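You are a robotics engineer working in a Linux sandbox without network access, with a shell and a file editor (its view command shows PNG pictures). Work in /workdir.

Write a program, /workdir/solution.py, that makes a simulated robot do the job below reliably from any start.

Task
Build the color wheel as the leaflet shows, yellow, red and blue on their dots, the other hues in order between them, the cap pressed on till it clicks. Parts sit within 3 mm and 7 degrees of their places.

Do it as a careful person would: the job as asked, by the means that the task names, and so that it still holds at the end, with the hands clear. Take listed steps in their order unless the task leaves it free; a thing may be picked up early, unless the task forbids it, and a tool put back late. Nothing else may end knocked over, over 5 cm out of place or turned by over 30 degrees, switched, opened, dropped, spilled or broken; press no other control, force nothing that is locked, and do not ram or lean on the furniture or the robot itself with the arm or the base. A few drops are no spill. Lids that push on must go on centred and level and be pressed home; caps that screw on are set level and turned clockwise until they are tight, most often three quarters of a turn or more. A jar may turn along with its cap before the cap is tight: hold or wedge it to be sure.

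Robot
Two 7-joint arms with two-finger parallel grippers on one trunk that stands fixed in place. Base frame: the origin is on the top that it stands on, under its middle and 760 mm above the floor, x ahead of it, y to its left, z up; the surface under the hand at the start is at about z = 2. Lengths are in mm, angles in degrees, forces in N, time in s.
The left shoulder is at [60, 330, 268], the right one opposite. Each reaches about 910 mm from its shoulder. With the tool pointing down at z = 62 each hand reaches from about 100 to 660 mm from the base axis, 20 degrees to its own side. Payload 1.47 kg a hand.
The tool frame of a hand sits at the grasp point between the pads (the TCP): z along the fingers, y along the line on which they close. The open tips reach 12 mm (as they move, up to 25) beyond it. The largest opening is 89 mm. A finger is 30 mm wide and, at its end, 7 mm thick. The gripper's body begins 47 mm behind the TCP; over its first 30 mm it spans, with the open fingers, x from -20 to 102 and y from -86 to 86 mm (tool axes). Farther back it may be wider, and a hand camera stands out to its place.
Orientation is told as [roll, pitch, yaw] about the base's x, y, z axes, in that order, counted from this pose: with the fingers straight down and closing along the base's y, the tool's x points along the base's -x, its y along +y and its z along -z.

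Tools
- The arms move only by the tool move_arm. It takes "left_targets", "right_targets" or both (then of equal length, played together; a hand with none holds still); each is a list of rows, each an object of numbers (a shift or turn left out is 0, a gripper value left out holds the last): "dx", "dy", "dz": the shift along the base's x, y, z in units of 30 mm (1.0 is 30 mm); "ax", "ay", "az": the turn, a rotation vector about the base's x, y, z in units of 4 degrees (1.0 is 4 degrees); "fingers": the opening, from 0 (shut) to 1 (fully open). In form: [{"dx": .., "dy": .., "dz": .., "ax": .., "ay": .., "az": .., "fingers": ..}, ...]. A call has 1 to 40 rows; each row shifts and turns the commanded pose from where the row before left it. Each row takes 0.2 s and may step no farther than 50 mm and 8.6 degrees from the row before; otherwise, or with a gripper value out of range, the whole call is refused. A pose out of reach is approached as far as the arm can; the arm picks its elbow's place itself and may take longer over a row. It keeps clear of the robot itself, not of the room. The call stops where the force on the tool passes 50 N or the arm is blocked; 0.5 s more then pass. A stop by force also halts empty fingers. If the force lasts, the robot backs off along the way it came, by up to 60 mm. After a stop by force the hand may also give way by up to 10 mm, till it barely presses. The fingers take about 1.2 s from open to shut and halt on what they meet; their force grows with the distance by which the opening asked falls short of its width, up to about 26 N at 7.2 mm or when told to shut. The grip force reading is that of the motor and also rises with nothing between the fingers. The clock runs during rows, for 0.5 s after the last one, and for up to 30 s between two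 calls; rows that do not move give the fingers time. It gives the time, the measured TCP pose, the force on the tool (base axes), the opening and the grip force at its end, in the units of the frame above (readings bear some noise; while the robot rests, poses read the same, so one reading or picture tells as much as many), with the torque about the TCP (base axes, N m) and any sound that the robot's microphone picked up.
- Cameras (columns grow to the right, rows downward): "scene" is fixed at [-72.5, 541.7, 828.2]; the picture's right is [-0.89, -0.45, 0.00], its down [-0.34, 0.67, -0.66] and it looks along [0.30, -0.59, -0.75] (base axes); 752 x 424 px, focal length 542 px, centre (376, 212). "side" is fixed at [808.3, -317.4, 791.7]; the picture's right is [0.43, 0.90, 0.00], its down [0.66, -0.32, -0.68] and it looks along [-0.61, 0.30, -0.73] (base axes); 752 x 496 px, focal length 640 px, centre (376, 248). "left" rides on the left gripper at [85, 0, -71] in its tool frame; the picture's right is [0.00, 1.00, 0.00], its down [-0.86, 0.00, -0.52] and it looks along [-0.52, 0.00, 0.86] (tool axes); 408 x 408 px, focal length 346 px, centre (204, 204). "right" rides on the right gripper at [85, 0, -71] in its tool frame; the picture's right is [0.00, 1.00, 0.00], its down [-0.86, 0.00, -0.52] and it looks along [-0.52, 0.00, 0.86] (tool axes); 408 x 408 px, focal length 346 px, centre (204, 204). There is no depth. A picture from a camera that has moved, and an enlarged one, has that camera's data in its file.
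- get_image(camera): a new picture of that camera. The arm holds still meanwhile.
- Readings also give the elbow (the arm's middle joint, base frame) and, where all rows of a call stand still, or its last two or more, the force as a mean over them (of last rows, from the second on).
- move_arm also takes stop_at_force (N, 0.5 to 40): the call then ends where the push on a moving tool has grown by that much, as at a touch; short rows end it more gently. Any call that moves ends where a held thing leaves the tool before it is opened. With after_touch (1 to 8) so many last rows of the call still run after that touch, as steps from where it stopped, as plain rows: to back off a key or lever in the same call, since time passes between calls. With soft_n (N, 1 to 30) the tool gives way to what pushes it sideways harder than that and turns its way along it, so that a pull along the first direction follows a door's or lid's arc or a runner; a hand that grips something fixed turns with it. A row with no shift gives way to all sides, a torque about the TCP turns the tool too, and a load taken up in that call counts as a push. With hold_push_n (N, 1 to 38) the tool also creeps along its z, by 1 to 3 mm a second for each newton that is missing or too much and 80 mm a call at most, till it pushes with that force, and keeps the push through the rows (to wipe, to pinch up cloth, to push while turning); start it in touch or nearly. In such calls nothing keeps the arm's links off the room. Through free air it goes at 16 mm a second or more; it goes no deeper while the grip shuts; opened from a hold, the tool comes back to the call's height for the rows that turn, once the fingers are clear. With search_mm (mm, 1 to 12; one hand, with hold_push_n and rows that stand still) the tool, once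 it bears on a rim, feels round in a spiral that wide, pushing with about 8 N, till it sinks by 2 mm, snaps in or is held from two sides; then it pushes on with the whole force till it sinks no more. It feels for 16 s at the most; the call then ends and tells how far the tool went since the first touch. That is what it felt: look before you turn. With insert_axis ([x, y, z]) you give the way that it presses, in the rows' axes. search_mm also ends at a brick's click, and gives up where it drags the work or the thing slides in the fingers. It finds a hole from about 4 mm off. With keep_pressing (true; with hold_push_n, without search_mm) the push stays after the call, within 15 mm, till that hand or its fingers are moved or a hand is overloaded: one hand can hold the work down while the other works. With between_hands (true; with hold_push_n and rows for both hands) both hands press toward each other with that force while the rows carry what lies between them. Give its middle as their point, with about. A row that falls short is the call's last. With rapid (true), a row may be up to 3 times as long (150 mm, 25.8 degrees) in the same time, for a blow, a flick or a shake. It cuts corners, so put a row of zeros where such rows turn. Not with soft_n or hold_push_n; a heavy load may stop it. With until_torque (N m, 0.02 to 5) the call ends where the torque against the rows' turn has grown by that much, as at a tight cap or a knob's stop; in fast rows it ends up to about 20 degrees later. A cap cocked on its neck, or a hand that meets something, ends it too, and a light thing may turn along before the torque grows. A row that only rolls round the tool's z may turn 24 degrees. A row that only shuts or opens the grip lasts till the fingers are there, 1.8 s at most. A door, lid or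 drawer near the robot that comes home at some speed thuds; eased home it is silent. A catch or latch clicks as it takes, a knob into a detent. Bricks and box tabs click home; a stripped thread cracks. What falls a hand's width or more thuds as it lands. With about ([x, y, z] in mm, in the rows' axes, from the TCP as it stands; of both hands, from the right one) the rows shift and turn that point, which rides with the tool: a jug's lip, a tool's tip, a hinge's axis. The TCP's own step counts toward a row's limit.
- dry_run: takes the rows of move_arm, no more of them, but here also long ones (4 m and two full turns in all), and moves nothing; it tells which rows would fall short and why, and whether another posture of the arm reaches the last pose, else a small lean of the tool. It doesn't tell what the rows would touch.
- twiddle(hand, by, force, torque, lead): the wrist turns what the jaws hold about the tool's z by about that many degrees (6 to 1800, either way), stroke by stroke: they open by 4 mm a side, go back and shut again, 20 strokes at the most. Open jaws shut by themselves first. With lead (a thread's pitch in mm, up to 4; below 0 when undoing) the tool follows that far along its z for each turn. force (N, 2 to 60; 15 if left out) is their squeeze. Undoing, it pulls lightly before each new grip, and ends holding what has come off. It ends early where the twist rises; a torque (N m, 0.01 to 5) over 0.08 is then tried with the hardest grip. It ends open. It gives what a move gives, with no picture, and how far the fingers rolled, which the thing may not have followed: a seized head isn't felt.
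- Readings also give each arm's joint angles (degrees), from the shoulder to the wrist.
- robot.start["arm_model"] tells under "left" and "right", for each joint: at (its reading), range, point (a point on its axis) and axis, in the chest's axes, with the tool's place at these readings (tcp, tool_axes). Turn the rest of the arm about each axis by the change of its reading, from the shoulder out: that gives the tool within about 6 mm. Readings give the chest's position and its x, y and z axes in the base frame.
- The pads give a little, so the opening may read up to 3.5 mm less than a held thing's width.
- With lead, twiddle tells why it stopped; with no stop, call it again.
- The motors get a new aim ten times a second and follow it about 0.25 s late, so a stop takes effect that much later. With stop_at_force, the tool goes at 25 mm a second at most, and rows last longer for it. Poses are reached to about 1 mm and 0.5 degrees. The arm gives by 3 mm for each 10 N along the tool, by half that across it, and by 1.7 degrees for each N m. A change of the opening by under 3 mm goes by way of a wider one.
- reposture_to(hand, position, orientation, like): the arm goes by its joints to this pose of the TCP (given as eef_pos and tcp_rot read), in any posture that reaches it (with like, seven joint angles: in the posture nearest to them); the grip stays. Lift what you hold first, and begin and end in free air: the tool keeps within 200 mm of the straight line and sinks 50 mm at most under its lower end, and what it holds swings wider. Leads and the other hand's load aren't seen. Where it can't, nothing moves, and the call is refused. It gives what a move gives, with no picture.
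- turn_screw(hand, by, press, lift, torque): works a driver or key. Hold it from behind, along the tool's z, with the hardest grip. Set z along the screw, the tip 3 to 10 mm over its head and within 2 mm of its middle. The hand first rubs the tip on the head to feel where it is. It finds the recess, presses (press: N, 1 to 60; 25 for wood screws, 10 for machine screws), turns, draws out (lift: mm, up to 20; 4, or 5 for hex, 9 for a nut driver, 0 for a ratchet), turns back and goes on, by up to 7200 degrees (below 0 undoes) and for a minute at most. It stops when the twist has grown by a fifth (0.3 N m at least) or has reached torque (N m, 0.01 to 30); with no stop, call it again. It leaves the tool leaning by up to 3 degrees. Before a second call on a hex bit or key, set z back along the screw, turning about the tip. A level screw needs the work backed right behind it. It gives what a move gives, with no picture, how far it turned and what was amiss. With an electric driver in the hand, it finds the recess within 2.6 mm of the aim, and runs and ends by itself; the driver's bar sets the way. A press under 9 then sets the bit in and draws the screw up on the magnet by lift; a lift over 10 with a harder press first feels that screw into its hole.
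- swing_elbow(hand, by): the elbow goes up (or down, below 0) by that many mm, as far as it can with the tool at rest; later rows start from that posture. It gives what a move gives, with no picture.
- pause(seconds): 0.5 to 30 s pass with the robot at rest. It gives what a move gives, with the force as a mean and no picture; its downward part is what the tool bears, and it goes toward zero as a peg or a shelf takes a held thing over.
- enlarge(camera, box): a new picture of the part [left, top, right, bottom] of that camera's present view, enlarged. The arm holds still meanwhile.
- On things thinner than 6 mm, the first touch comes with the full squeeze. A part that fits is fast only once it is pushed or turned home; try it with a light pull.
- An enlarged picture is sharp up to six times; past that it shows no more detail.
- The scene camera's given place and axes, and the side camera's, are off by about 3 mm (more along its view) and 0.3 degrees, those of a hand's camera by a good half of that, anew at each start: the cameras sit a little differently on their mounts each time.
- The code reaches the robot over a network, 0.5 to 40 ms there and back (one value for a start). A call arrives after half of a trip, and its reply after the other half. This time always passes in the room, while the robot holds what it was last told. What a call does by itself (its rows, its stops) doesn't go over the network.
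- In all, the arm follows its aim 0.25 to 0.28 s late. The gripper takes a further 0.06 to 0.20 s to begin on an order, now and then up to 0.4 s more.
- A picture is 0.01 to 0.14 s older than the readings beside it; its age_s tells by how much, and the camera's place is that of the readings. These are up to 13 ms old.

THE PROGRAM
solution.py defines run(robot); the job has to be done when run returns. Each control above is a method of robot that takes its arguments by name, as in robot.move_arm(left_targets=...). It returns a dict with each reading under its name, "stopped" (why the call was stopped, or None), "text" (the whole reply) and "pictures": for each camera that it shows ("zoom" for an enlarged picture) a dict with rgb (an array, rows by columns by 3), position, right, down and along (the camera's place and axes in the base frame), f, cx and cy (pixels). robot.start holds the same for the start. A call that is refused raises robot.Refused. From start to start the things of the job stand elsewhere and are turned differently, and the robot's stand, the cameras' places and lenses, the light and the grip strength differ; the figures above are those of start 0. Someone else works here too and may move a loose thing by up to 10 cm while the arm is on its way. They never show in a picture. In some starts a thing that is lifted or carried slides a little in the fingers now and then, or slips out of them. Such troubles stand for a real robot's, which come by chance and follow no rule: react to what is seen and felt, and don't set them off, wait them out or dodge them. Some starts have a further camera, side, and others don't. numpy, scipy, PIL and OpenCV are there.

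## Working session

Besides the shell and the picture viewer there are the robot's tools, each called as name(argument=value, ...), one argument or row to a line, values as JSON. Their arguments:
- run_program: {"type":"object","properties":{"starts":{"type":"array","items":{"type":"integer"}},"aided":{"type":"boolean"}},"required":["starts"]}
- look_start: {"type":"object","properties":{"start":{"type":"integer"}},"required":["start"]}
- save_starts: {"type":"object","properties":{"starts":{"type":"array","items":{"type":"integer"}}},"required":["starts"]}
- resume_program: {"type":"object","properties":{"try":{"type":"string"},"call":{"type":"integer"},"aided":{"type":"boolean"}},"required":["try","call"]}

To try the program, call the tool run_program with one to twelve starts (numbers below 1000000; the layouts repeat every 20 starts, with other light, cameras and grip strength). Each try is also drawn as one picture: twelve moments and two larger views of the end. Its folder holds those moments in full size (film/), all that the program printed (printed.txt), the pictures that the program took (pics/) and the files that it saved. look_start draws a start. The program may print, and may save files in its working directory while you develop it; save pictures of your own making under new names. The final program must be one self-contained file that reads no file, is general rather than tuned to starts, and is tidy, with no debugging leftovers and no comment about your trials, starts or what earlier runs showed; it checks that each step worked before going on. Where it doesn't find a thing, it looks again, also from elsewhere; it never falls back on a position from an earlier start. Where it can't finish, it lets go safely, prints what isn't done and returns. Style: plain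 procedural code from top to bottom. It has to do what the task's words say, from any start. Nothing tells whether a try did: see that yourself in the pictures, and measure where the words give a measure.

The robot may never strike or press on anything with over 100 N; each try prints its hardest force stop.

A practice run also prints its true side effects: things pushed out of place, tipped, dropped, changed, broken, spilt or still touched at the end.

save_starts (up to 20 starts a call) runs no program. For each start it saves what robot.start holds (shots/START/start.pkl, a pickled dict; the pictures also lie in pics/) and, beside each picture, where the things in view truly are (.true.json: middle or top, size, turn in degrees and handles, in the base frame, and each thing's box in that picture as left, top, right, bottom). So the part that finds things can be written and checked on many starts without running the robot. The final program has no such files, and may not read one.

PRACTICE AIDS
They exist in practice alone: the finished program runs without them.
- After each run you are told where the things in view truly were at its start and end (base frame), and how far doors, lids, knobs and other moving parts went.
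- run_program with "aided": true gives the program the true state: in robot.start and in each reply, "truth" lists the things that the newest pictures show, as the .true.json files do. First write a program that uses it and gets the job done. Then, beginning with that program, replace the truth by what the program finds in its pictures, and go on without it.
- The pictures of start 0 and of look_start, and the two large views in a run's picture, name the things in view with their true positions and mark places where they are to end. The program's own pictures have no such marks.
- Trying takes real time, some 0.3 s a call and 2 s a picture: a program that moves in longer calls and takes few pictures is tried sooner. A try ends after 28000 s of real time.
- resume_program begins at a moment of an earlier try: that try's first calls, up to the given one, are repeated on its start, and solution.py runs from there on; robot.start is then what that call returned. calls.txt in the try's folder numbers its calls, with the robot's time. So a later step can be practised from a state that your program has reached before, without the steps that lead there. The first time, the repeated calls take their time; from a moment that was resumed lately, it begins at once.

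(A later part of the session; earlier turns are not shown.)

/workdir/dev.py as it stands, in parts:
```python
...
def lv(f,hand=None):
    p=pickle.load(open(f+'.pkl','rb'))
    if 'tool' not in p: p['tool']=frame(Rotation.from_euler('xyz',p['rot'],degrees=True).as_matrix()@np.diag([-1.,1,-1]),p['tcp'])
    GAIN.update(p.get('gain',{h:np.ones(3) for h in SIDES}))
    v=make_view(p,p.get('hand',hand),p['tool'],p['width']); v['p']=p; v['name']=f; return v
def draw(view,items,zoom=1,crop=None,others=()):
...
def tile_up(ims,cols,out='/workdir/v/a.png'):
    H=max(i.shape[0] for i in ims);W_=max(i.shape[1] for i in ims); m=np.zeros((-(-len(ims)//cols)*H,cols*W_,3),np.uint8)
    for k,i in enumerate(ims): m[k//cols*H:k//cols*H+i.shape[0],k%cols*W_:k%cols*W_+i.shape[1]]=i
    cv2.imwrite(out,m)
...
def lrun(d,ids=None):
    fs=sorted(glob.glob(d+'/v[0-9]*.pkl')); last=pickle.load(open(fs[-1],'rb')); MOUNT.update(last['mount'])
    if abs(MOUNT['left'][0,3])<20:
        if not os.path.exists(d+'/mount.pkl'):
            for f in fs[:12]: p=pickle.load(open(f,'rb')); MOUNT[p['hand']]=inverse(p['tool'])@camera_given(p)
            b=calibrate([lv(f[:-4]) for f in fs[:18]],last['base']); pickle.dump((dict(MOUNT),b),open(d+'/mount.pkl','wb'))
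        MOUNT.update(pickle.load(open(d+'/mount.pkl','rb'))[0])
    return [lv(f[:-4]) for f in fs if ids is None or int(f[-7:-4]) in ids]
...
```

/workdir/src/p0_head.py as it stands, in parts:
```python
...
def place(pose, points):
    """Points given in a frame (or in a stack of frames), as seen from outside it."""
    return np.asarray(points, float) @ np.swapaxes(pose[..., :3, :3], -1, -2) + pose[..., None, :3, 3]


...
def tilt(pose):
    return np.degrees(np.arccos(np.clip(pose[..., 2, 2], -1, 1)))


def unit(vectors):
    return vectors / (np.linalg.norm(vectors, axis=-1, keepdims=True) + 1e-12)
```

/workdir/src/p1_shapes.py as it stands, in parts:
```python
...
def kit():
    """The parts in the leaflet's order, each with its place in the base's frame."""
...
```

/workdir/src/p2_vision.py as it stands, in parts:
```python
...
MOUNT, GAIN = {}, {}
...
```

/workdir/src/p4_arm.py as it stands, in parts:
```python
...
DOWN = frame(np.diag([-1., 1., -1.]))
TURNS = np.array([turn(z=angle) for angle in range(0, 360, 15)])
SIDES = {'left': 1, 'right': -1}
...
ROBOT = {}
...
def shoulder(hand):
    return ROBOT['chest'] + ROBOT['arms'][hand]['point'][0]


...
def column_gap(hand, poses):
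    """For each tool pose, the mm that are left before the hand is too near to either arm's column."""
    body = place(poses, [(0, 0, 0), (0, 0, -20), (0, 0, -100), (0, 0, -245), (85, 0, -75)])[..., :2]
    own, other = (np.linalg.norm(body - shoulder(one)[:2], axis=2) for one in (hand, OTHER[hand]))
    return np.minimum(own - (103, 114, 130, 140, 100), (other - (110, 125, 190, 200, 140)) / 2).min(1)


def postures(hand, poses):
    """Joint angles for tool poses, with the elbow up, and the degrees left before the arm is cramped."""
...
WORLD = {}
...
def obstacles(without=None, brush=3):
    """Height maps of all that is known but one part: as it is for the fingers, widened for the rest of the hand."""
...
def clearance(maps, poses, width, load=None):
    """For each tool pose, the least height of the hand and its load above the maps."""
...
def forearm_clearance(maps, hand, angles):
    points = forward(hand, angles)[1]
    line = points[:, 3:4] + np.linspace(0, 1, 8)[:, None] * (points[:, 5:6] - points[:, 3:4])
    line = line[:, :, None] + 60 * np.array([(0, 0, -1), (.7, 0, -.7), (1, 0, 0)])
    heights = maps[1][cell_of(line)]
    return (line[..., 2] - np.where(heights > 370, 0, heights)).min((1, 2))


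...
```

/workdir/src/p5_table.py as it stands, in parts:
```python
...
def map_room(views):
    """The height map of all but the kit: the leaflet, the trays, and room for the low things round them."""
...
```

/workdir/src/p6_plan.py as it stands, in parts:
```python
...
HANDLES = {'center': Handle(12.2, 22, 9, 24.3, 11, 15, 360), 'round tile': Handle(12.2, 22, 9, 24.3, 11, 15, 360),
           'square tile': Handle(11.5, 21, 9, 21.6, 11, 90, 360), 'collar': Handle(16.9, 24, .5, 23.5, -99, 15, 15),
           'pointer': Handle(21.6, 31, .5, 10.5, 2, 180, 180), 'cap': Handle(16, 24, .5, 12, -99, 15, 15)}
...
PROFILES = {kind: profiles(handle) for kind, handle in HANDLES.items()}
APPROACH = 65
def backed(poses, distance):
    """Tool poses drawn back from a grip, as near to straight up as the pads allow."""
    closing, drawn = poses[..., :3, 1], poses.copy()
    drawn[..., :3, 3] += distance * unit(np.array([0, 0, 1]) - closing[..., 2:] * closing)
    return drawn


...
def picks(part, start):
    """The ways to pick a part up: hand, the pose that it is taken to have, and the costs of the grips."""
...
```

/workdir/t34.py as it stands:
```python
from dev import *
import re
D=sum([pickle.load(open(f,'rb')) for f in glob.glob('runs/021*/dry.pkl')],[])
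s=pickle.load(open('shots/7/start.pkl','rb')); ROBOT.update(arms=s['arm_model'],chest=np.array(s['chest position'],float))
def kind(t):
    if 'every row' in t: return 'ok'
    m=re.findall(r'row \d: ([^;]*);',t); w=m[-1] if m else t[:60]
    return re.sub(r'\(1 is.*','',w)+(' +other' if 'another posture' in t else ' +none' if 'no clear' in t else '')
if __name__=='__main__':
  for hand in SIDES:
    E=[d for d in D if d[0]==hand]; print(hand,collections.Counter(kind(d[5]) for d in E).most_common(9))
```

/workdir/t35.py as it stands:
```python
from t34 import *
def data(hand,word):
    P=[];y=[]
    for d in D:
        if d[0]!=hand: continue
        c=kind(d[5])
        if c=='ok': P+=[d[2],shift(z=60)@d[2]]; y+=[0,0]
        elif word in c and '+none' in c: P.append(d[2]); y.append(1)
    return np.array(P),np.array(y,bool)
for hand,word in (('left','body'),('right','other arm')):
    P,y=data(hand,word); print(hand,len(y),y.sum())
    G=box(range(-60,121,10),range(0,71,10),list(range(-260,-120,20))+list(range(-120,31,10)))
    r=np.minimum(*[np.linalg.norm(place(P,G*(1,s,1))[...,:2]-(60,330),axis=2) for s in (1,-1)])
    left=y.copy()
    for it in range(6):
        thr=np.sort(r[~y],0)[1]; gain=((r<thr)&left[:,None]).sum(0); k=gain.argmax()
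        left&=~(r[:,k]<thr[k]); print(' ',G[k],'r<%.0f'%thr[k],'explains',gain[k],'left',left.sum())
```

```bash
cd /workdir; grep -v '\] look' runs/022_start7/log.txt | tail -12 | cut -c1-220; cat > t38.py <<'E'
from dev import *
import sys
def load(d,k=-1):
    st=pickle.load(open('shots/%d/start.pkl'%(int(d.split('start')[1])%20),'rb'))
    WORLD['failed']=[]; ROBOT.update(now=st,arms=st['arm_model'],chest=np.array(st['chest position'],float))
    fs=sorted(glob.glob(d+'/v[0-9]*.pkl')); last=pickle.load(open(fs[k],'rb')); MOUNT.update(last['mount'])
    V=[lv(f[:-4]) for f in fs[:12]]
    WORLD.update(base=last['base'],parts=kit()); map_room(V)
    for p in WORLD['parts']: p['pose']=last['poses'][p['name']]
    return last
def _p(T): return None if T is None else '%s y%.0f t%.0f'%(T[:3,3].round(1),np.degrees(np.arctan2(T[1,0],T[0,0])),tilt(T))
def part_of(n): return [p for p in WORLD['parts'] if p['name']==n][0]
def diag(part,pose,n=4):
    h=HANDLES[part['kind']]; maps=obstacles(part); G=(TURNS[::h.closings//15][None]@PROFILES[part['kind']][0][:,None]).reshape(-1,4,4); P=pose@G
    k=tilt(P@DOWN)<62; P,G=P[k],G[k]; gap=clearance(maps,P,h.opening)
    for hand in SIDES:
        q,sl=postures(hand,P); fc=forearm_clearance(maps,hand,q); cg=column_gap(hand,P); cb=column_gap(hand,backed(P,APPROACH))
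        print('  ',hand,len(P),'gap',(gap>1.2).sum(),'slack',(sl>4).sum(),'both',((gap>1.2)&(sl>4)).sum(),'all',((gap>1.2)&(sl>4)&(fc>0)&(cb>4)).sum())
        for i in np.argsort(-np.minimum(gap,sl/2))[:n]: print('      lean %.0f pitch %.0f gap %.1f slack %.0f cg %.0f cb %.0f fore %.0f'%(tilt(P[i]@DOWN),tilt(G[i]@DOWN),gap[i],sl[i],cg[i],cb[i],fc[i]),q[i].round(),'z',P[i][:3,2].round(1),'x',P[i][:3,0].round(1))
if __name__=='__main__':
    load('runs/022_start7'); p=part_of('orange tile'); print(_p(p['pose']),p['pose'][:3,2],[shoulder(h) for h in SIDES],[_p(t) for t in WORLD['trays']]); diag(p,p['pose'],8)
    for hand,pose,c in picks(p,p['pose']): print(hand,np.isfinite(c).sum(),c.min())
E
OMP_NUM_THREADS=1 python t38.py
```

```text
[397 585] support 0.98 v[97] [176.8 -35.7  29.6] y-169.4 t0.3 
[397 585] held v97 True w12.3 s[98] n2 moved [ 0.1 -0.  -0.2 -0.  -0.  -0.1] off [0.4 0.6 9.2 0.1 0.2 0.3]
[399 586] support 0.99 v[98] [176.3 -35.7  30.7] y-170.0 t0.4 
[399 586] held v98 True w12.3 s[99] n2 moved [ 0.1  0.  -0.1 -0.1 -0.   0. ] off [ 0.9  0.6 10.2 -0.3 -0.4 -0.2]
[401 588] support 0.97 v[99] [178.  -35.3  29.2] y-170.2 t0.3 
[401 588] held v99 True w12.3 s[97] n2 moved [ 0.2 -0.  -0.2 -0.1 -0.   0.2] off [-0.9  0.4  8.7  0.   0.3 -0.5]
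[402 590] lower high -0.3 off [-0.4  0.2 -0.5] F[-0.3 -0.2  0.6] 
[412 604] inspect violet tile 0.99 [177.5 -35.2  20.4] y-170.2 t0.0 mid [177.5 -35.2  32.9] v[100, 101] true [177.0, -35.0, 33.0] y-170.0 t0 
[412 604] locate violet tile 0.5 mm 0.4 deg [-0.4  0.2 -0.  -0.1  0. ] 
[412 604] install DONE violet tile (2.5s)
[419 613] inspect orange tile 0.85 [171.2 329.7   8.5] y1.4 t28.2 mid [165.3 329.7  19.5] v[102, 103] true [165.0, 330.0, 18.0] y1.0 t28 
[419 613] locate orange tile 420.4 mm 51.1 deg  
[171.  329.9   8.8] y2 t29 [-0.48  0.01  0.88] [array([ 60. , 330.1, 268. ]), array([  60. , -329.9,  268. ])] ['[267.  293.5  10. ] y-0 t0', '[ 267.3 -273.1   10. ] y0 t0']
   left 478 gap 9 slack 5 both 0 all 0
      lean 31 pitch 60 gap 16.0 slack 1 cg 1 cb 1 fore 228 [ -2. -23.   0. 174.   1.  61.  -2.] z [-0.5 -0.  -0.9] x [ 0.9  0.  -0.5]
      lean 32 pitch 60 gap 14.8 slack 0 cg 0 cb -0 fore 227 [ 11. -23.   0. 174.  -6.  61.   5.] z [-0.5  0.2 -0.8] x [ 0.8 -0.1 -0.5]
      lean 34 pitch 60 gap 6.6 slack 0 cg 0 cb -1 fore 219 [-16. -22.   0. 173.   8.  61.  -9.] z [-0.5 -0.3 -0.8] x [ 0.8  0.1 -0.5]
      lean 48 pitch 75 gap 10.7 slack -1 cg 4 cb 3 fore 185 [-14.  -1.   0. 161.   6.  68. 171.] z [-0.7 -0.3 -0.7] x [-0.7 -0.1  0.7]
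      lean 36 pitch 60 gap 12.2 slack -1 cg -1 cb -5 fore 198 [ 25. -20.   0. 173. -12.  62.  12.] z [-0.4  0.4 -0.8] x [ 0.8 -0.2 -0.5]
      lean 38 pitch 60 gap 3.8 slack -2 cg -2 cb -7 fore 200 [-29. -18.   0. 172.  14.  63. -16.] z [-0.4 -0.5 -0.8] x [ 0.8  0.3 -0.6]
      lean 50 pitch 75 gap -2.0 slack 2 cg 2 cb -0 fore 190 [  23.    1.    0.  161.  -10.   68. -168.] z [-0.6  0.5 -0.6] x [-0.7  0.1  0.7]
      lean 42 pitch 60 gap 8.7 slack -4 cg -4 cb -13 fore 210 [ 38. -16.   0. 172. -17.  63.  18.] z [-0.3  0.6 -0.7] x [ 0.7 -0.4 -0.6]
   right 478 gap 9 slack 0 both 0 all 0
      lean 31 pitch 60 gap 16.0 slack -17 cg -17 cb -17 fore 208 [71. 66.  0. 46. 29. 82. 62.] z [-0.5 -0.  -0.9] x [ 0.9  0.  -0.5]
      lean 32 pitch 60 gap 14.8 slack -17 cg -17 cb -17 fore 200 [72. 51.  0. 76. 39. 58. 59.] z [-0.5  0.2 -0.8] x [ 0.8 -0.1 -0.5]
      lean 47 pitch 75 gap 3.8 slack -18 cg -18 cb -18 fore 171 [  67.   58.    0.   68.   51.   70. -129.] z [-0.7  0.2 -0.7] x [-0.7  0.1  0.7]
      lean 36 pitch 60 gap 12.2 slack -18 cg -18 cb -19 fore 188 [74. 43.  0. 93. 54. 40. 54.] z [-0.4  0.4 -0.8] x [ 0.8 -0.2 -0.5]
      lean 50 pitch 75 gap -2.0 slack -19 cg -19 cb -20 fore 164 [  68.   48.    0.   88.   67.   54. -140.] z [-0.6  0.5 -0.6] x [-0.7  0.1  0.7]
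      lean 42 pitch 60 gap 8.7 slack -21 cg -21 cb -22 fore 186 [ 78.  39.   0. 102.  79.  26.  41.] z [-0.3  0.6 -0.7] x [ 0.7 -0.4 -0.6]
      lean 55 pitch 75 gap -5.9 slack -21 cg -21 cb -22 fore 164 [  71.   42.    0.  100.   91.   43. -155.] z [-0.5  0.7 -0.6] x [-0.6  0.2  0.8]
      lean 48 pitch 60 gap -4.2 slack -24 cg -24 cb -27 fore 185 [ 81.  38.   0. 103. 116.  17.  16.] z [-0.2  0.7 -0.7] x [ 0.6 -0.4 -0.6]
left 0 inf
right 0 inf
```

```bash
cd /workdir; grep -n -A14 'inspect orange' runs/020_start7/log.txt | grep -v '\] look' | head -40 | cut -c1-230; cat t36.py | head -50; python - <<'E'
import pickle
st=pickle.load(open('shots/0/start.pkl','rb'))
print(st['arm_model']['left']['range'])
E
```

```text
166:[375 569] inspect orange tile 0.86 [171.1 329.8   8.6] y1.5 t28.3 mid [165.2 329.8  19.6] v[89, 90] true [165.0, 330.0, 18.0] y1.0 t28 (1.3s)
167-[375 569] locate orange tile 420.6 mm 51.3 deg  (1.3s)
168-[375 569] plan orange tile left lean 32 pitch 60 c[12.  0. 22.] rest [247.4 124.5   8.6] y1.5 t28.3 (4.0s)
169-[379 576] support 0.93 v[91] [171.1 329.8   6.7] y1.5 t28.1 
170-[380 577]    ! move_arm  ["left hand out of reach, approached as far as the arm can: row 1 (row 1: the arm would meet the robot's body; short by 7.0 mm and 0.0 degrees)"] None None
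171-[381 578]    ! move_arm  ["left hand out of reach, approached as far as the arm can: row 1 (row 1: the arm would meet the robot's body; short by 4.0 mm and 0.0 degrees)"] None None
172-[383 588] feel short 59.5 F[-0.7  0.4 -0.5] 
173-[387 593] take_hold False w28.4 
176:[396 608] inspect orange tile 0.87 [171.1 329.9   8.6] y1.6 t28.4 mid [165.2 330.   19.6] v[92, 93] true [165.0, 330.0, 18.0] y1.0 t28 (1.4s)
177-[396 608] locate orange tile 420.7 mm 51.5 deg  (1.4s)
178-[396 608] plan orange tile left lean 37 pitch 60 c[12.  0. 22.] rest [241.6 130.4   8.6] y91.6 t28.4 (3.4s)
179-[397 613]    ! refused reposture_to it found no way there; nothing moved [157. 311. 110.] [ 30. -35.   0. 169.  -8.  81.  13.]
180-[401 618]    ! refused reposture_to it found no way there; nothing moved [157. 311. 110.] [ 30. -35.   0. 169.  -8.  81.  13.]
181-[401 618] travel left False to [157.  310.8 110.2] y-17.0 t143.4 at [240.3  69.7 230.5] y-45.0 t179.9 q [ 54. -30.   2. 145.   1.  66.  10.] want [ 30. -35.   0. 169.  -8.  81.  13.] 
182-[401 618] take_hold False w22.1 
183-[402 620]    ! refused reposture_to it found no way there; nothing moved [174. 293. 130.] [ 47. -46.   0. 171. -14.  84. 157.]
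184-[406 625]    ! refused reposture_to it found no way there; nothing moved [174. 293. 130.] [ 47. -46.   0. 171. -14.  84. 157.]
185-[406 625] travel left False to [173.9 293.  130.4] y105.0 t148.8 at [240.3  70.  230. ] y90.0 t179.9 q [ 54. -31.   2. 145.   1.  66. 144.] want [ 47. -46.   0. 171. -14.  84. 157.] 
188:[413 639] inspect orange tile 0.86 [171.  329.7   8.6] y1.6 t28.1 mid [165.1 329.8  19.6] v[94, 95] true [165.0, 330.0, 18.0] y1.0 t28 (1.3s)
189-[413 639] locate orange tile 420.5 mm 51.5 deg  (1.3s)
190-[413 639] plan orange tile left lean 38 pitch 60 c[12.  0. 22.] rest [247.4 124.4   8.6] y1.6 t28.1 (4.8s)
191-[414 646]    ! refused reposture_to it found no way there; nothing moved [155. 351. 110.] [-33. -33.   0. 169.   9.  81. -14.]
192-[418 651]    ! refused reposture_to it found no way there; nothing moved [155. 351. 110.] [-33. -33.   0. 169.   9.  81. -14.]
193-[418 651] travel left False to [155.4 351.  109.6] y18.0 t141.9 at [240.   69.9 229.8] y-74.8 t179.9 q [ 55. -30.   0. 145.   0.  66. -20.] want [-33. -33.   0. 169.   9.  81. -14.] 
194-[418 651] take_hold False w21.7 
195-[419 654]    ! refused reposture_to it found no way there; nothing moved [174. 293. 130.] [ 47. -46.   0. 171. -14.  84. 157.]
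196-[423 660]    ! refused reposture_to it found no way there; nothing moved [174. 293. 130.] [ 47. -46.   0. 171. -14.  84. 157.]
197-[423 660] travel left False to [173.8 292.8 130.3] y105.0 t148.8 at [239.8  70.  229.5] y90.2 t179.9 q [ 52. -31.   2. 145.   1.  66. 144.] want [ 47. -46.   0. 171. -14.  84. 157.] 
200:[430 674] inspect orange tile 0.86 [171.1 329.9   8.5] y1.6 t28.2 mid [165.2 329.9  19.6] v[96, 97] true [165.0, 330.0, 18.0] y1.0 t28 (1.3s)
201-[430 674] locate orange tile 420.7 mm 51.4 deg  (1.3s)
202-[430 674] plan orange tile left lean 32 pitch 60 c[12.  0. 22.] rest [247.4 124.5   8.5] y1.6 t28.2 (3.1s)
203-[434 681] support 0.91 v[98] [171.1 329.9   6.5] y1.6 t28.1 
204-[435 682]    ! move_arm  ["left hand out of reach, approached as far as the arm can: row 1 (row 1: the arm would meet the robot's body; short by 8.0 mm and 0.0 degrees)"] None None
205-[436 682]    ! move_arm  ["left hand out of reach, approached as far as the arm can: row 1 (row 1: the arm would meet the robot's body; short by 4.0 mm and 0.0 degrees)"] None None
206-[438 692] feel short 58.5 F[-0.2  0.5  0.2] 
207-[442 697] take_hold False w27.3 
211-[452 709] follow_base [243.4 -23.3   2. ] y10.2 t0.1 0.90 (1.0s)
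--
228:[500 803] inspect orange tile 0.84 [171.2 329.9   8.5] y1.6 t28.4 mid [165.2 329.8  19.5] v[114, 115] true [165.0, 330.0, 18.0] y1.0 t28 (1.2s)
229-[500 803] locate orange tile 420.8 mm 51.4 deg  (1.2s)
from t34 import *
exec(open('t35.py').read().split('for hand,word')[0].split('\n',1)[1])
G=np.array([(0,0,z) for z in (25,0,-20,-40,-60,-100,-140,-200,-245)]+[(85,0,-75)],float)
for hand,word in (('left','body'),('right','other arm')):
    P,y=data(hand,word); W=place(P,G); r=np.linalg.norm(W[...,:2]-(60,330),axis=2)
    print(hand,'least r of OK poses by height band of the point')
    for lo,hi in ((0,45),(45,70),(70,100),(100,140),(140,180),(180,230),(230,300),(300,500)):
        print('  %3d-%3d'%(lo,hi),*['%4.0f'%np.sort(r[m,k])[0] if (m:=(~y)&(W[:,k,2]>lo)&(W[:,k,2]<=hi)).sum()>15 else '   -' for k in range(len(G))])
    for lim in ([(0,0,0,104),(0,0,-20,110),(85,0,-75,100)],[(0,0,0,108),(0,0,-20,114),(0,0,-60,120),(85,0,-75,104)],[(0,0,0,112),(0,0,-20,118),(0,0,-60,124),(85,0,-75,108)],[(0,0,0,112),(0,0,-100,175),(0,0,-245,200),(85,0,-75,140)],[(0,0,-100,195),(0,0,-245,200),(90,0,-80,140)]):
        lim=np.array(lim,float); bad=(np.linalg.norm(place(P,lim[:,:3])[...,:2]-(60,330),axis=2)<lim[:,3]).any(1); print('   missed',(y&~bad).sum(),'lost',(~y&bad).sum())
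T=shift(171.1,329.8,8.6)@turn(y=-28.3)
for g,c in zip(*PROFILES['round tile']):
    p=T@g; 
    if tilt(p@DOWN)<62 and p[0,2]<-.1: print('lean %.0f'%tilt(p@DOWN),c.round(1),np.linalg.norm(place(p,G)[:,:2]-(60,330),axis=1).round(),p[2,3].round())
[[-175.0, 175.0], [-116.0, 118.0], [-175.0, 175.0], [-3.0, 181.0], [-175.0, 175.0], [-95.0, 178.0], [-175.0, 175.0]]
```

```bash
cd /workdir; OMP_NUM_THREADS=1 python t35.py 2>&1 | head -40 | cut -c1-200; cat x3.py
```

```text
left 1461 165
  [ 10.   0. -20.] r<109 explains 80 left 85
  [-20.  20.  10.] r<75 explains 21 left 64
  [ 80.   0. -80.] r<92 explains 18 left 46
  [  0.  50. -40.] r<84 explains 9 left 37
  [-60.  30.  30.] r<36 explains 5 left 32
  [-20.  40.  30.] r<54 explains 5 left 27
right 842 296
  [   0.    0. -140.] r<167 explains 199 left 97
  [ 30.  10. -90.] r<142 explains 26 left 71
  [  50.   60. -100.] r<103 explains 9 left 62
  [ 0. 20. 30.] r<77 explains 8 left 54
  [ -60.   40. -200.] r<113 explains 4 left 50
  [120.   0. -80.] r<90 explains 4 left 46
def run(robot):
    import pickle
    ROBOT.update(link=robot, now=robot.start, arms=robot.start['arm_model'], sounds='', chest=np.array(robot.start['chest position'], float))
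    WORLD.update(base=None, parts=kit(), failed=[], room=np.maximum(bare_room(), slope_beyond(350)))
    rng=np.random.default_rng(int(abs(robot.start['left_eef_pos'][0]*10))); out=[]
    for hand in SIDES: park(hand)
    for hand,col in (('left','left'),('right','left')):
        make_room(hand)
        P0=upright(hand,(260,250 if hand=='left' else 150,200),0); _log(travel(hand,P0,22))
        n=0
        while n<450:
            a=rng.uniform(-90,90) if hand==col else rng.uniform(-100,30); r=rng.uniform(75,170 if hand==col else 220); z=rng.choice([20,30,45,70,110])
            P=shift(*shoulder(col)[:2])@turn(z=a)@shift(r,0,z)
            lean=rng.uniform(0,62); d=rng.uniform(-90,90)
            P=P@turn(z=d)@turn(y=lean)@turn(z=rng.uniform(0,360))@DOWN@shift(z=-25)
            q,sl=postures(hand,P[None])
            if hand==col and sl[0]<0 or clearance([np.full(MAP_SIZE,0.)]*2,P[None],22)[0]<0: continue
            n+=1
            txt=robot.dry_run(**{hand+'_targets':rows_along(tool(hand),[shift(z=60)@P,P],1500,170)})['text']
            out.append((hand,col,P,q[0],sl[0],txt,reading(OTHER[hand],'joint angles')))
    pickle.dump(out,open('dry.pkl','wb'))
```

```bash
cd /workdir; OMP_NUM_THREADS=1 python t36.py 2>&1 | head -50 | cut -c1-200; cat t34.py; cat t35.py; sed -n 376,384p runs/020_start7/calls.txt | cut -c1-250
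```

```text
left least r of OK poses by height band of the point
    0- 45   83  104    -    -    -    -    -    -    -    -
   45- 70   89   95  105  123    -    -    -    -    -  139
   70-100   83  104  114  114  128    -    -    -    -  128
  100-140   81   95  105  120  124  141  196    -    -  105
  140-180   81  110  110  114  124  141  157  239    -   92
  180-230    -   99  110  114  119  131  156  186  209   92
  230-300    -    -    -  121  119  131  137  181  201   90
  300-500    -    -    -    -    -    -  137  145  152    -
   missed 25 lost 38
   missed 17 lost 62
   missed 10 lost 98
   missed 6 lost 470
   missed 3 lost 732
right least r of OK poses by height band of the point
    0- 45   81  115    -    -    -    -    -    -    -    -
   45- 70   93   96  123  139    -    -    -    -    -    -
   70-100  101  107  107  118  138    -    -    -    -  190
  100-140   81   96  119  126  130  152  207    -    -  103
  140-180  105  107  107  118  130  150  167  249    -  107
  180-230    -  119  128  138  133  150  167  189  276  103
  230-300    -    -    -    -  168  168  167  173  178  153
  300-500    -    -    -    -    -    -  183  173  175    -
   missed 141 lost 2
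   missed 123 lost 6
   missed 110 lost 10
   missed 27 lost 66
   missed 18 lost 132
lean 17 3.3 [ 91.  98. 104. 110. 116. 127. 139. 156. 169.  39.] 47.0
lean 32 3.5 [ 92. 105. 115. 126. 136. 157. 178. 210. 233.  72.] 48.0
lean 47 3.5 [ 91. 109. 123. 138. 152. 182. 211. 254. 287. 105.] 44.0
lean 62 3.6 [ 90. 112. 130. 148. 165. 200. 236. 288. 328. 138.] 41.0
from dev import *
import re
D=sum([pickle.load(open(f,'rb')) for f in glob.glob('runs/021*/dry.pkl')],[])
s=pickle.load(open('shots/7/start.pkl','rb')); ROBOT.update(arms=s['arm_model'],chest=np.array(s['chest position'],float))
def kind(t):
    if 'every row' in t: return 'ok'
    m=re.findall(r'row \d: ([^;]*);',t); w=m[-1] if m else t[:60]
    return re.sub(r'\(1 is.*','',w)+(' +other' if 'another posture' in t else ' +none' if 'no clear' in t else '')
if __name__=='__main__':
  for hand in SIDES:
    E=[d for d in D if d[0]==hand]; print(hand,collections.Counter(kind(d[5]) for d in E).most_common(9))
from t34 import *
def data(hand,word):
    P=[];y=[]
    for d in D:
        if d[0]!=hand: continue
        c=kind(d[5])
        if c=='ok': P+=[d[2],shift(z=60)@d[2]]; y+=[0,0]
        elif word in c and '+none' in c: P.append(d[2]); y.append(1)
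    return np.array(P),np.array(y,bool)
for hand,word in (('left','body'),('right','other arm')):
    P,y=data(hand,word); print(hand,len(y),y.sum())
    G=box(range(-60,121,10),range(0,71,10),list(range(-260,-120,20))+list(range(-120,31,10)))
    r=np.minimum(*[np.linalg.norm(place(P,G*(1,s,1))[...,:2]-(60,330),axis=2) for s in (1,-1)])
    left=y.copy()
    for it in range(6):
        thr=np.sort(r[~y],0)[1]; gain=((r<thr)&left[:,None]).sum(0); k=gain.argmax()
        left&=~(r[:,k]<thr[k]); print(' ',G[k],'r<%.0f'%thr[k],'explains',gain[k],'left',left.sum())
376 574.8 s move_arm
377 575.8 s reposture_to
378 576.5 s move_arm
379 576.5 s enlarge
380 577.4 s move_arm
381 578.1 s move_arm
382 586.6 s move_arm
383 587.5 s move_arm
384 588.7 s move_arm
```

```bash
cd /workdir; cat > t39.py <<'E'
from t38 import *
load('runs/022_start7')
G=np.array([(0,0,z) for z in (25,0,-20,-40,-60,-100)]+[(85,0,-75)],float)
for i in (91,98):
    p=pickle.load(open('runs/020_start7/v%03d.pkl'%i,'rb')); T=p['tool']; print(T.round(2), np.linalg.norm(place(T,G)[:,:2]-(60,330),axis=1).round(),postures('left',T[None]))
import t34
from t34 import D,kind
rows=[]
for d in D:
    if d[0]=='left':
        P=d[2]; r=np.linalg.norm(place(P,G)[:,:2]-(60,330),axis=1)
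        if 95<r[1]<122 and r[6]>110 and r[2]>r[1]+4:
            rad=unit(P[:2,3]-(60,330)); rows.append((r[1],r[2],P[2,3],tilt(P@DOWN),abs(P[:2,1]@rad),np.degrees(np.arctan2(rad[1],rad[0])),kind(d[5])))
for r in sorted(rows): print('%.0f %.0f z%.0f lean%.0f yrad%.1f az%.0f %s'%r)
E
OMP_NUM_THREADS=1 python t39.py | cut -c1-110 | head -90
```

```text
[[  0.85   0.02  -0.53 164.2 ]
 [  0.01  -1.    -0.02 331.  ]
 [ -0.53   0.01  -0.85 113.1 ]
 [  0.     0.     0.     1.  ]] [ 91. 104. 115. 125. 136. 157. 216.] (array([[ -1.37, -38.01,   0.  , 169.38, 
[[  0.85   0.02  -0.53 164.7 ]
 [  0.01  -1.    -0.02 331.1 ]
 [ -0.53   0.01  -0.85 112.7 ]
 [  0.     0.     0.     1.  ]] [ 91. 105. 115. 126. 136. 158. 216.] (array([[ -1.34, -37.48,   0.  , 169.2 , 
95 101 z40 lean36 yrad0.9 az42 the arm would meet the robot's body +none
95 100 z50 lean38 yrad0.9 az78 the arm would meet the robot's body +none
95 105 z52 lean29 yrad0.0 az-89 ok
95 108 z88 lean43 yrad0.6 az-48 the arm would meet the robot's body +none
96 112 z45 lean53 yrad0.4 az-86 the arm would meet the robot's body +none
96 109 z128 lean42 yrad0.7 az-78 the arm would meet the robot's body +none
96 112 z124 lean57 yrad0.5 az-4 the arm would meet the robot's body +none
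96 110 z87 lean46 yrad0.7 az-18 the arm would meet the robot's body +none
97 110 z88 lean44 yrad0.3 az-41 the arm would meet the robot's body +none
97 107 z85 lean53 yrad0.8 az-31 the arm would meet the robot's body +none
97 102 z134 lean18 yrad0.4 az-7 the arm would meet the robot's body +none
97 104 z49 lean39 yrad0.1 az70 the arm would meet the robot's body +other
97 112 z123 lean58 yrad0.7 az-5 the arm would meet the robot's body +none
97 108 z131 lean33 yrad0.8 az21 the arm would meet the robot's body +none
98 110 z61 lean50 yrad0.2 az24 the arm would meet the robot's body +none
98 104 z129 lean40 yrad0.7 az-48 the arm would meet the robot's body +other
98 109 z38 lean43 yrad0.0 az56 the arm would meet the robot's body +other
99 111 z127 lean47 yrad0.8 az-65 ok
99 104 z61 lean49 yrad1.0 az-36 the arm would meet the robot's body +none
99 107 z92 lean26 yrad0.3 az-6 the arm would meet the robot's body +none
99 109 z92 lean29 yrad0.8 az-13 the arm would meet the robot's body +none
99 112 z126 lean49 yrad0.0 az18 the arm would meet the robot's body +none
99 107 z132 lean27 yrad0.7 az78 the arm would meet the robot's body +other
100 108 z61 lean51 yrad0.9 az-46 the arm would meet the robot's body +none
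100 113 z87 lean47 yrad0.3 az35 the arm would meet the robot's body +none
100 107 z133 lean21 yrad0.8 az-23 the arm would meet the robot's body +none
100 114 z84 lean56 yrad0.7 az-62 the arm would meet the robot's body +none
100 114 z85 lean53 yrad0.3 az83 the arm would meet the robot's body +none
100 116 z126 lean50 yrad0.4 az-55 ok
101 111 z131 lean32 yrad0.3 az42 the arm would meet the robot's body +none
101 113 z40 lean37 yrad0.0 az9 the arm would meet the robot's body +none
101 114 z86 lean49 yrad0.4 az63 the arm would meet the robot's body +none
101 110 z39 lean39 yrad0.6 az-38 the arm would meet the robot's body +none
101 117 z84 lean55 yrad0.6 az-8 the arm would meet the robot's body +none
102 113 z123 lean58 yrad0.4 az26 the arm would meet the robot's body +none
102 114 z39 lean39 yrad0.3 az74 the arm would meet the robot's body +none
102 107 z49 lean42 yrad0.9 az28 the arm would meet the robot's body +none
102 109 z90 lean36 yrad0.3 az-24 the arm would meet the robot's body +none
102 114 z89 lean39 yrad0.3 az-51 the arm would meet the robot's body +none
102 107 z66 lean32 yrad0.8 az54 joint 4 at its end  +none
102 108 z133 lean21 yrad0.9 az41 the arm would meet the robot's body +none
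102 110 z93 lean25 yrad0.2 az10 the arm would meet the robot's body +none
102 113 z40 lean37 yrad0.8 az-26 the arm would meet the robot's body +none
103 114 z61 lean50 yrad0.3 az45 the arm would meet the robot's body +none
103 109 z40 lean36 yrad0.9 az52 the arm would meet the robot's body +none
103 116 z129 lean41 yrad0.7 az-70 ok
103 116 z46 lean50 yrad0.8 az-46 the arm would meet the robot's body +none
103 121 z82 lean61 yrad0.2 az-61 the arm would meet the robot's body +none
103 119 z58 lean59 yrad0.3 az86 the arm would meet the robot's body +other
104 111 z68 lean26 yrad0.6 az39 the arm would meet the robot's body +none
104 113 z50 lean35 yrad0.8 az48 the arm would meet the robot's body +none
104 116 z89 lean41 yrad0.8 az-39 the arm would meet the robot's body +none
104 118 z36 lean49 yrad0.1 az-2 the arm would meet the robot's body +none
104 117 z37 lean47 yrad0.8 az-91 ok
105 120 z126 lean51 yrad0.0 az26 ok
105 121 z32 lean61 yrad0.5 az-64 the arm would meet the robot's body +none
106 120 z37 lean46 yrad0.6 az32 the arm would meet the robot's body +none
106 118 z129 lean41 yrad0.4 az30 the arm would meet the robot's body +other
106 115 z132 lean26 yrad0.8 az74 the arm would meet the robot's body +other
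106 113 z49 lean41 yrad0.3 az-29 the arm would meet the robot's body +other
106 120 z127 lean48 yrad0.5 az5 the arm would meet the robot's body +none
107 122 z85 lean53 yrad0.5 az16 the arm would meet the robot's body +none
107 120 z87 lean46 yrad0.1 az7 the arm would meet the robot's body +none
108 119 z126 lean51 yrad0.8 az-16 ok
108 112 z131 lean33 yrad0.6 az52 the arm would meet the robot's body +other
108 117 z129 lean42 yrad0.8 az23 ok
108 114 z67 lean30 yrad0.4 az-59 ok
108 120 z87 lean48 yrad0.6 az-23 the arm would meet the robot's body +none
108 116 z123 lean58 yrad0.8 az-24 ok
109 114 z133 lean24 yrad0.4 az20 ok
109 120 z83 lean59 yrad0.4 az77 the arm would meet the robot's body +other
109 117 z132 lean29 yrad0.9 az25 ok
109 119 z129 lean42 yrad0.5 az51 ok
109 117 z42 lean30 yrad0.8 az-79 ok
110 122 z63 lean45 yrad0.2 az-66 ok
110 125 z86 lean50 yrad0.7 az54 ok
110 124 z36 lean51 yrad0.1 az31 the arm would meet the robot's body +none
110 116 z51 lean32 yrad0.7 az-48 ok
110 115 z134 lean14 yrad1.0 az46 the arm would meet the robot's body +none
110 116 z38 lean45 yrad0.8 az16 the arm would meet the robot's body +none
111 120 z88 lean43 yrad0.3 az77 the arm would meet the robot's body +other
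111 128 z82 lean61 yrad0.4 az-62 ok
```

```bash
cd /workdir; OMP_NUM_THREADS=1 python t39.py | cut -c1-110 | tail -n +91 | sed 's/the arm would meet the robot.s //' | awk '{printf "%s | ", $0; if (NR%3==0) print ""}'; cat sv.py
```

```text
111 117 z93 lean22 yrad0.6 az-15 body +none | 111 124 z122 lean61 yrad0.1 az-49 ok | 111 126 z126 lean49 yrad0.5 az9 ok | 
111 116 z134 lean16 yrad0.7 az80 body +other | 111 119 z132 lean28 yrad0.7 az-25 ok | 112 122 z89 lean42 yrad0.6 az-15 body +none | 
112 123 z127 lean47 yrad0.5 az-1 ok | 112 119 z66 lean34 yrad0.7 az29 body +other | 112 126 z84 lean56 yrad0.7 az-49 ok | 
112 119 z68 lean23 yrad0.3 az-77 ok | 112 125 z61 lean51 yrad0.1 az-5 ok | 112 127 z122 lean62 yrad0.4 az-0 ok | 
113 120 z50 lean37 yrad0.9 az-26 body +none | 113 130 z122 lean62 yrad0.5 az-0 ok | 113 120 z48 lean42 yrad0.9 az-72 ok | 
113 119 z51 lean32 yrad0.7 az23 ok | 113 117 z134 lean12 yrad0.7 az13 ok | 113 127 z63 lean44 yrad0.2 az82 body +other | 
113 124 z87 lean47 yrad0.8 az53 ok | 114 122 z122 lean62 yrad0.5 az37 ok | 114 123 z45 lean54 yrad0.9 az45 ok | 
114 128 z125 lean54 yrad0.2 az-67 body +other | 114 118 z134 lean12 yrad0.3 az-10 ok | 114 127 z47 lean46 yrad0.1 az-77 body +other | 
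114 126 z47 lean46 yrad0.7 az6 body +none | 115 128 z63 lean43 yrad0.7 az3 body +none | 115 128 z47 lean46 yrad0.3 az-46 ok | 
115 128 z39 lean41 yrad0.6 az-5 body +none | 115 131 z45 lean53 yrad0.5 az-81 body +other | 115 122 z60 lean52 yrad0.8 az23 ok | 
115 122 z89 lean40 yrad0.8 az-10 ok | 116 132 z57 lean60 yrad0.1 az18 ok | 116 126 z37 lean46 yrad0.2 az-14 ok | 
116 124 z125 lean54 yrad0.9 az-44 ok | 116 125 z89 lean40 yrad0.6 az-16 body +none | 117 122 z42 lean28 yrad0.5 az72 ok | 
117 123 z48 lean45 yrad0.5 az-71 ok | 117 124 z53 lean22 yrad0.6 az-83 ok | 117 133 z82 lean61 yrad0.4 az62 body +other | 
117 130 z57 lean61 yrad0.7 az74 body +other | 117 125 z47 lean46 yrad0.9 az12 ok | 117 129 z90 lean36 yrad0.6 az75 body +other | 
118 125 z53 lean24 yrad0.9 az-67 ok | 118 129 z46 lean49 yrad0.6 az-40 ok | 118 130 z123 lean60 yrad0.7 az-23 ok | 
118 124 z133 lean21 yrad0.8 az56 ok | 118 126 z34 lean56 yrad0.9 az-47 ok | 119 125 z63 lean43 yrad0.2 az37 ok | 
119 130 z44 lean55 yrad0.7 az75 body +other | 119 127 z132 lean28 yrad0.9 az25 ok | 119 131 z84 lean55 yrad0.0 az67 body +other | 
119 129 z66 lean32 yrad0.8 az-61 ok | 119 131 z86 lean50 yrad0.8 az-74 ok | 119 125 z86 lean49 yrad1.0 az49 ok | 
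120 129 z131 lean33 yrad0.9 az-85 ok | 120 134 z126 lean51 yrad0.7 az-5 ok | 120 125 z67 lean30 yrad0.3 az-10 ok | 
120 132 z40 lean38 yrad0.3 az-85 ok | 120 132 z90 lean38 yrad0.8 az-56 ok | 120 127 z133 lean22 yrad0.8 az-58 ok | 
120 132 z34 lean55 yrad0.3 az-20 ok | 120 126 z52 lean27 yrad0.1 az55 ok | 120 131 z51 lean33 yrad0.5 az-10 ok | 
121 134 z88 lean44 yrad0.7 az-35 ok | 121 133 z50 lean37 yrad0.6 az-15 ok | 121 136 z125 lean53 yrad0.6 az48 ok | 
121 127 z93 lean22 yrad0.4 az4 ok | 121 137 z34 lean56 yrad0.5 az-34 ok | 121 130 z133 lean26 yrad0.6 az52 ok | 
122 134 z65 lean38 yrad0.0 az23 ok | 122 136 z126 lean50 yrad0.5 az59 ok | 122 134 z125 lean53 yrad0.6 az28 ok | 
122 131 z132 lean30 yrad0.9 az44 ok | 122 129 z93 lean22 yrad0.9 az-64 ok | 122 132 z39 lean41 yrad0.5 az-40 ok | 
# sv.py run part ids... : draw views with the part pose known at that time
from dev import *
d='runs/'+sys.argv[1]; name=sys.argv[2].replace('_',' '); ids=list(map(int,sys.argv[3:])); ims=[]
for i in ids:
    v=lv(d+'/v%03d'%i); MOUNT.update(v['p']['mount']); part=[p for p in kit() if p['name']==name][0]; pose=v['p']['poses'][name]
    if pose is None and v['p'].get('held') is not None: pose=v['p']['tool']@v['p']['held']
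    ims.append(label(draw(v,[(part['shape'],pose)] if pose is not None else []),'%d age %.2f'%(i,v['p'].get('age_s',-1))))
tile_up(ims,4)
```

```bash
cd /workdir; OMP_NUM_THREADS=1 python - <<'E'
from dev import *
V=lrun('runs/022_start7',[9,10,102,103])
tile_up([cv2.resize(draw(v,[]),(408,408)) for v in V],4)
E
```

```text
(no output)
```

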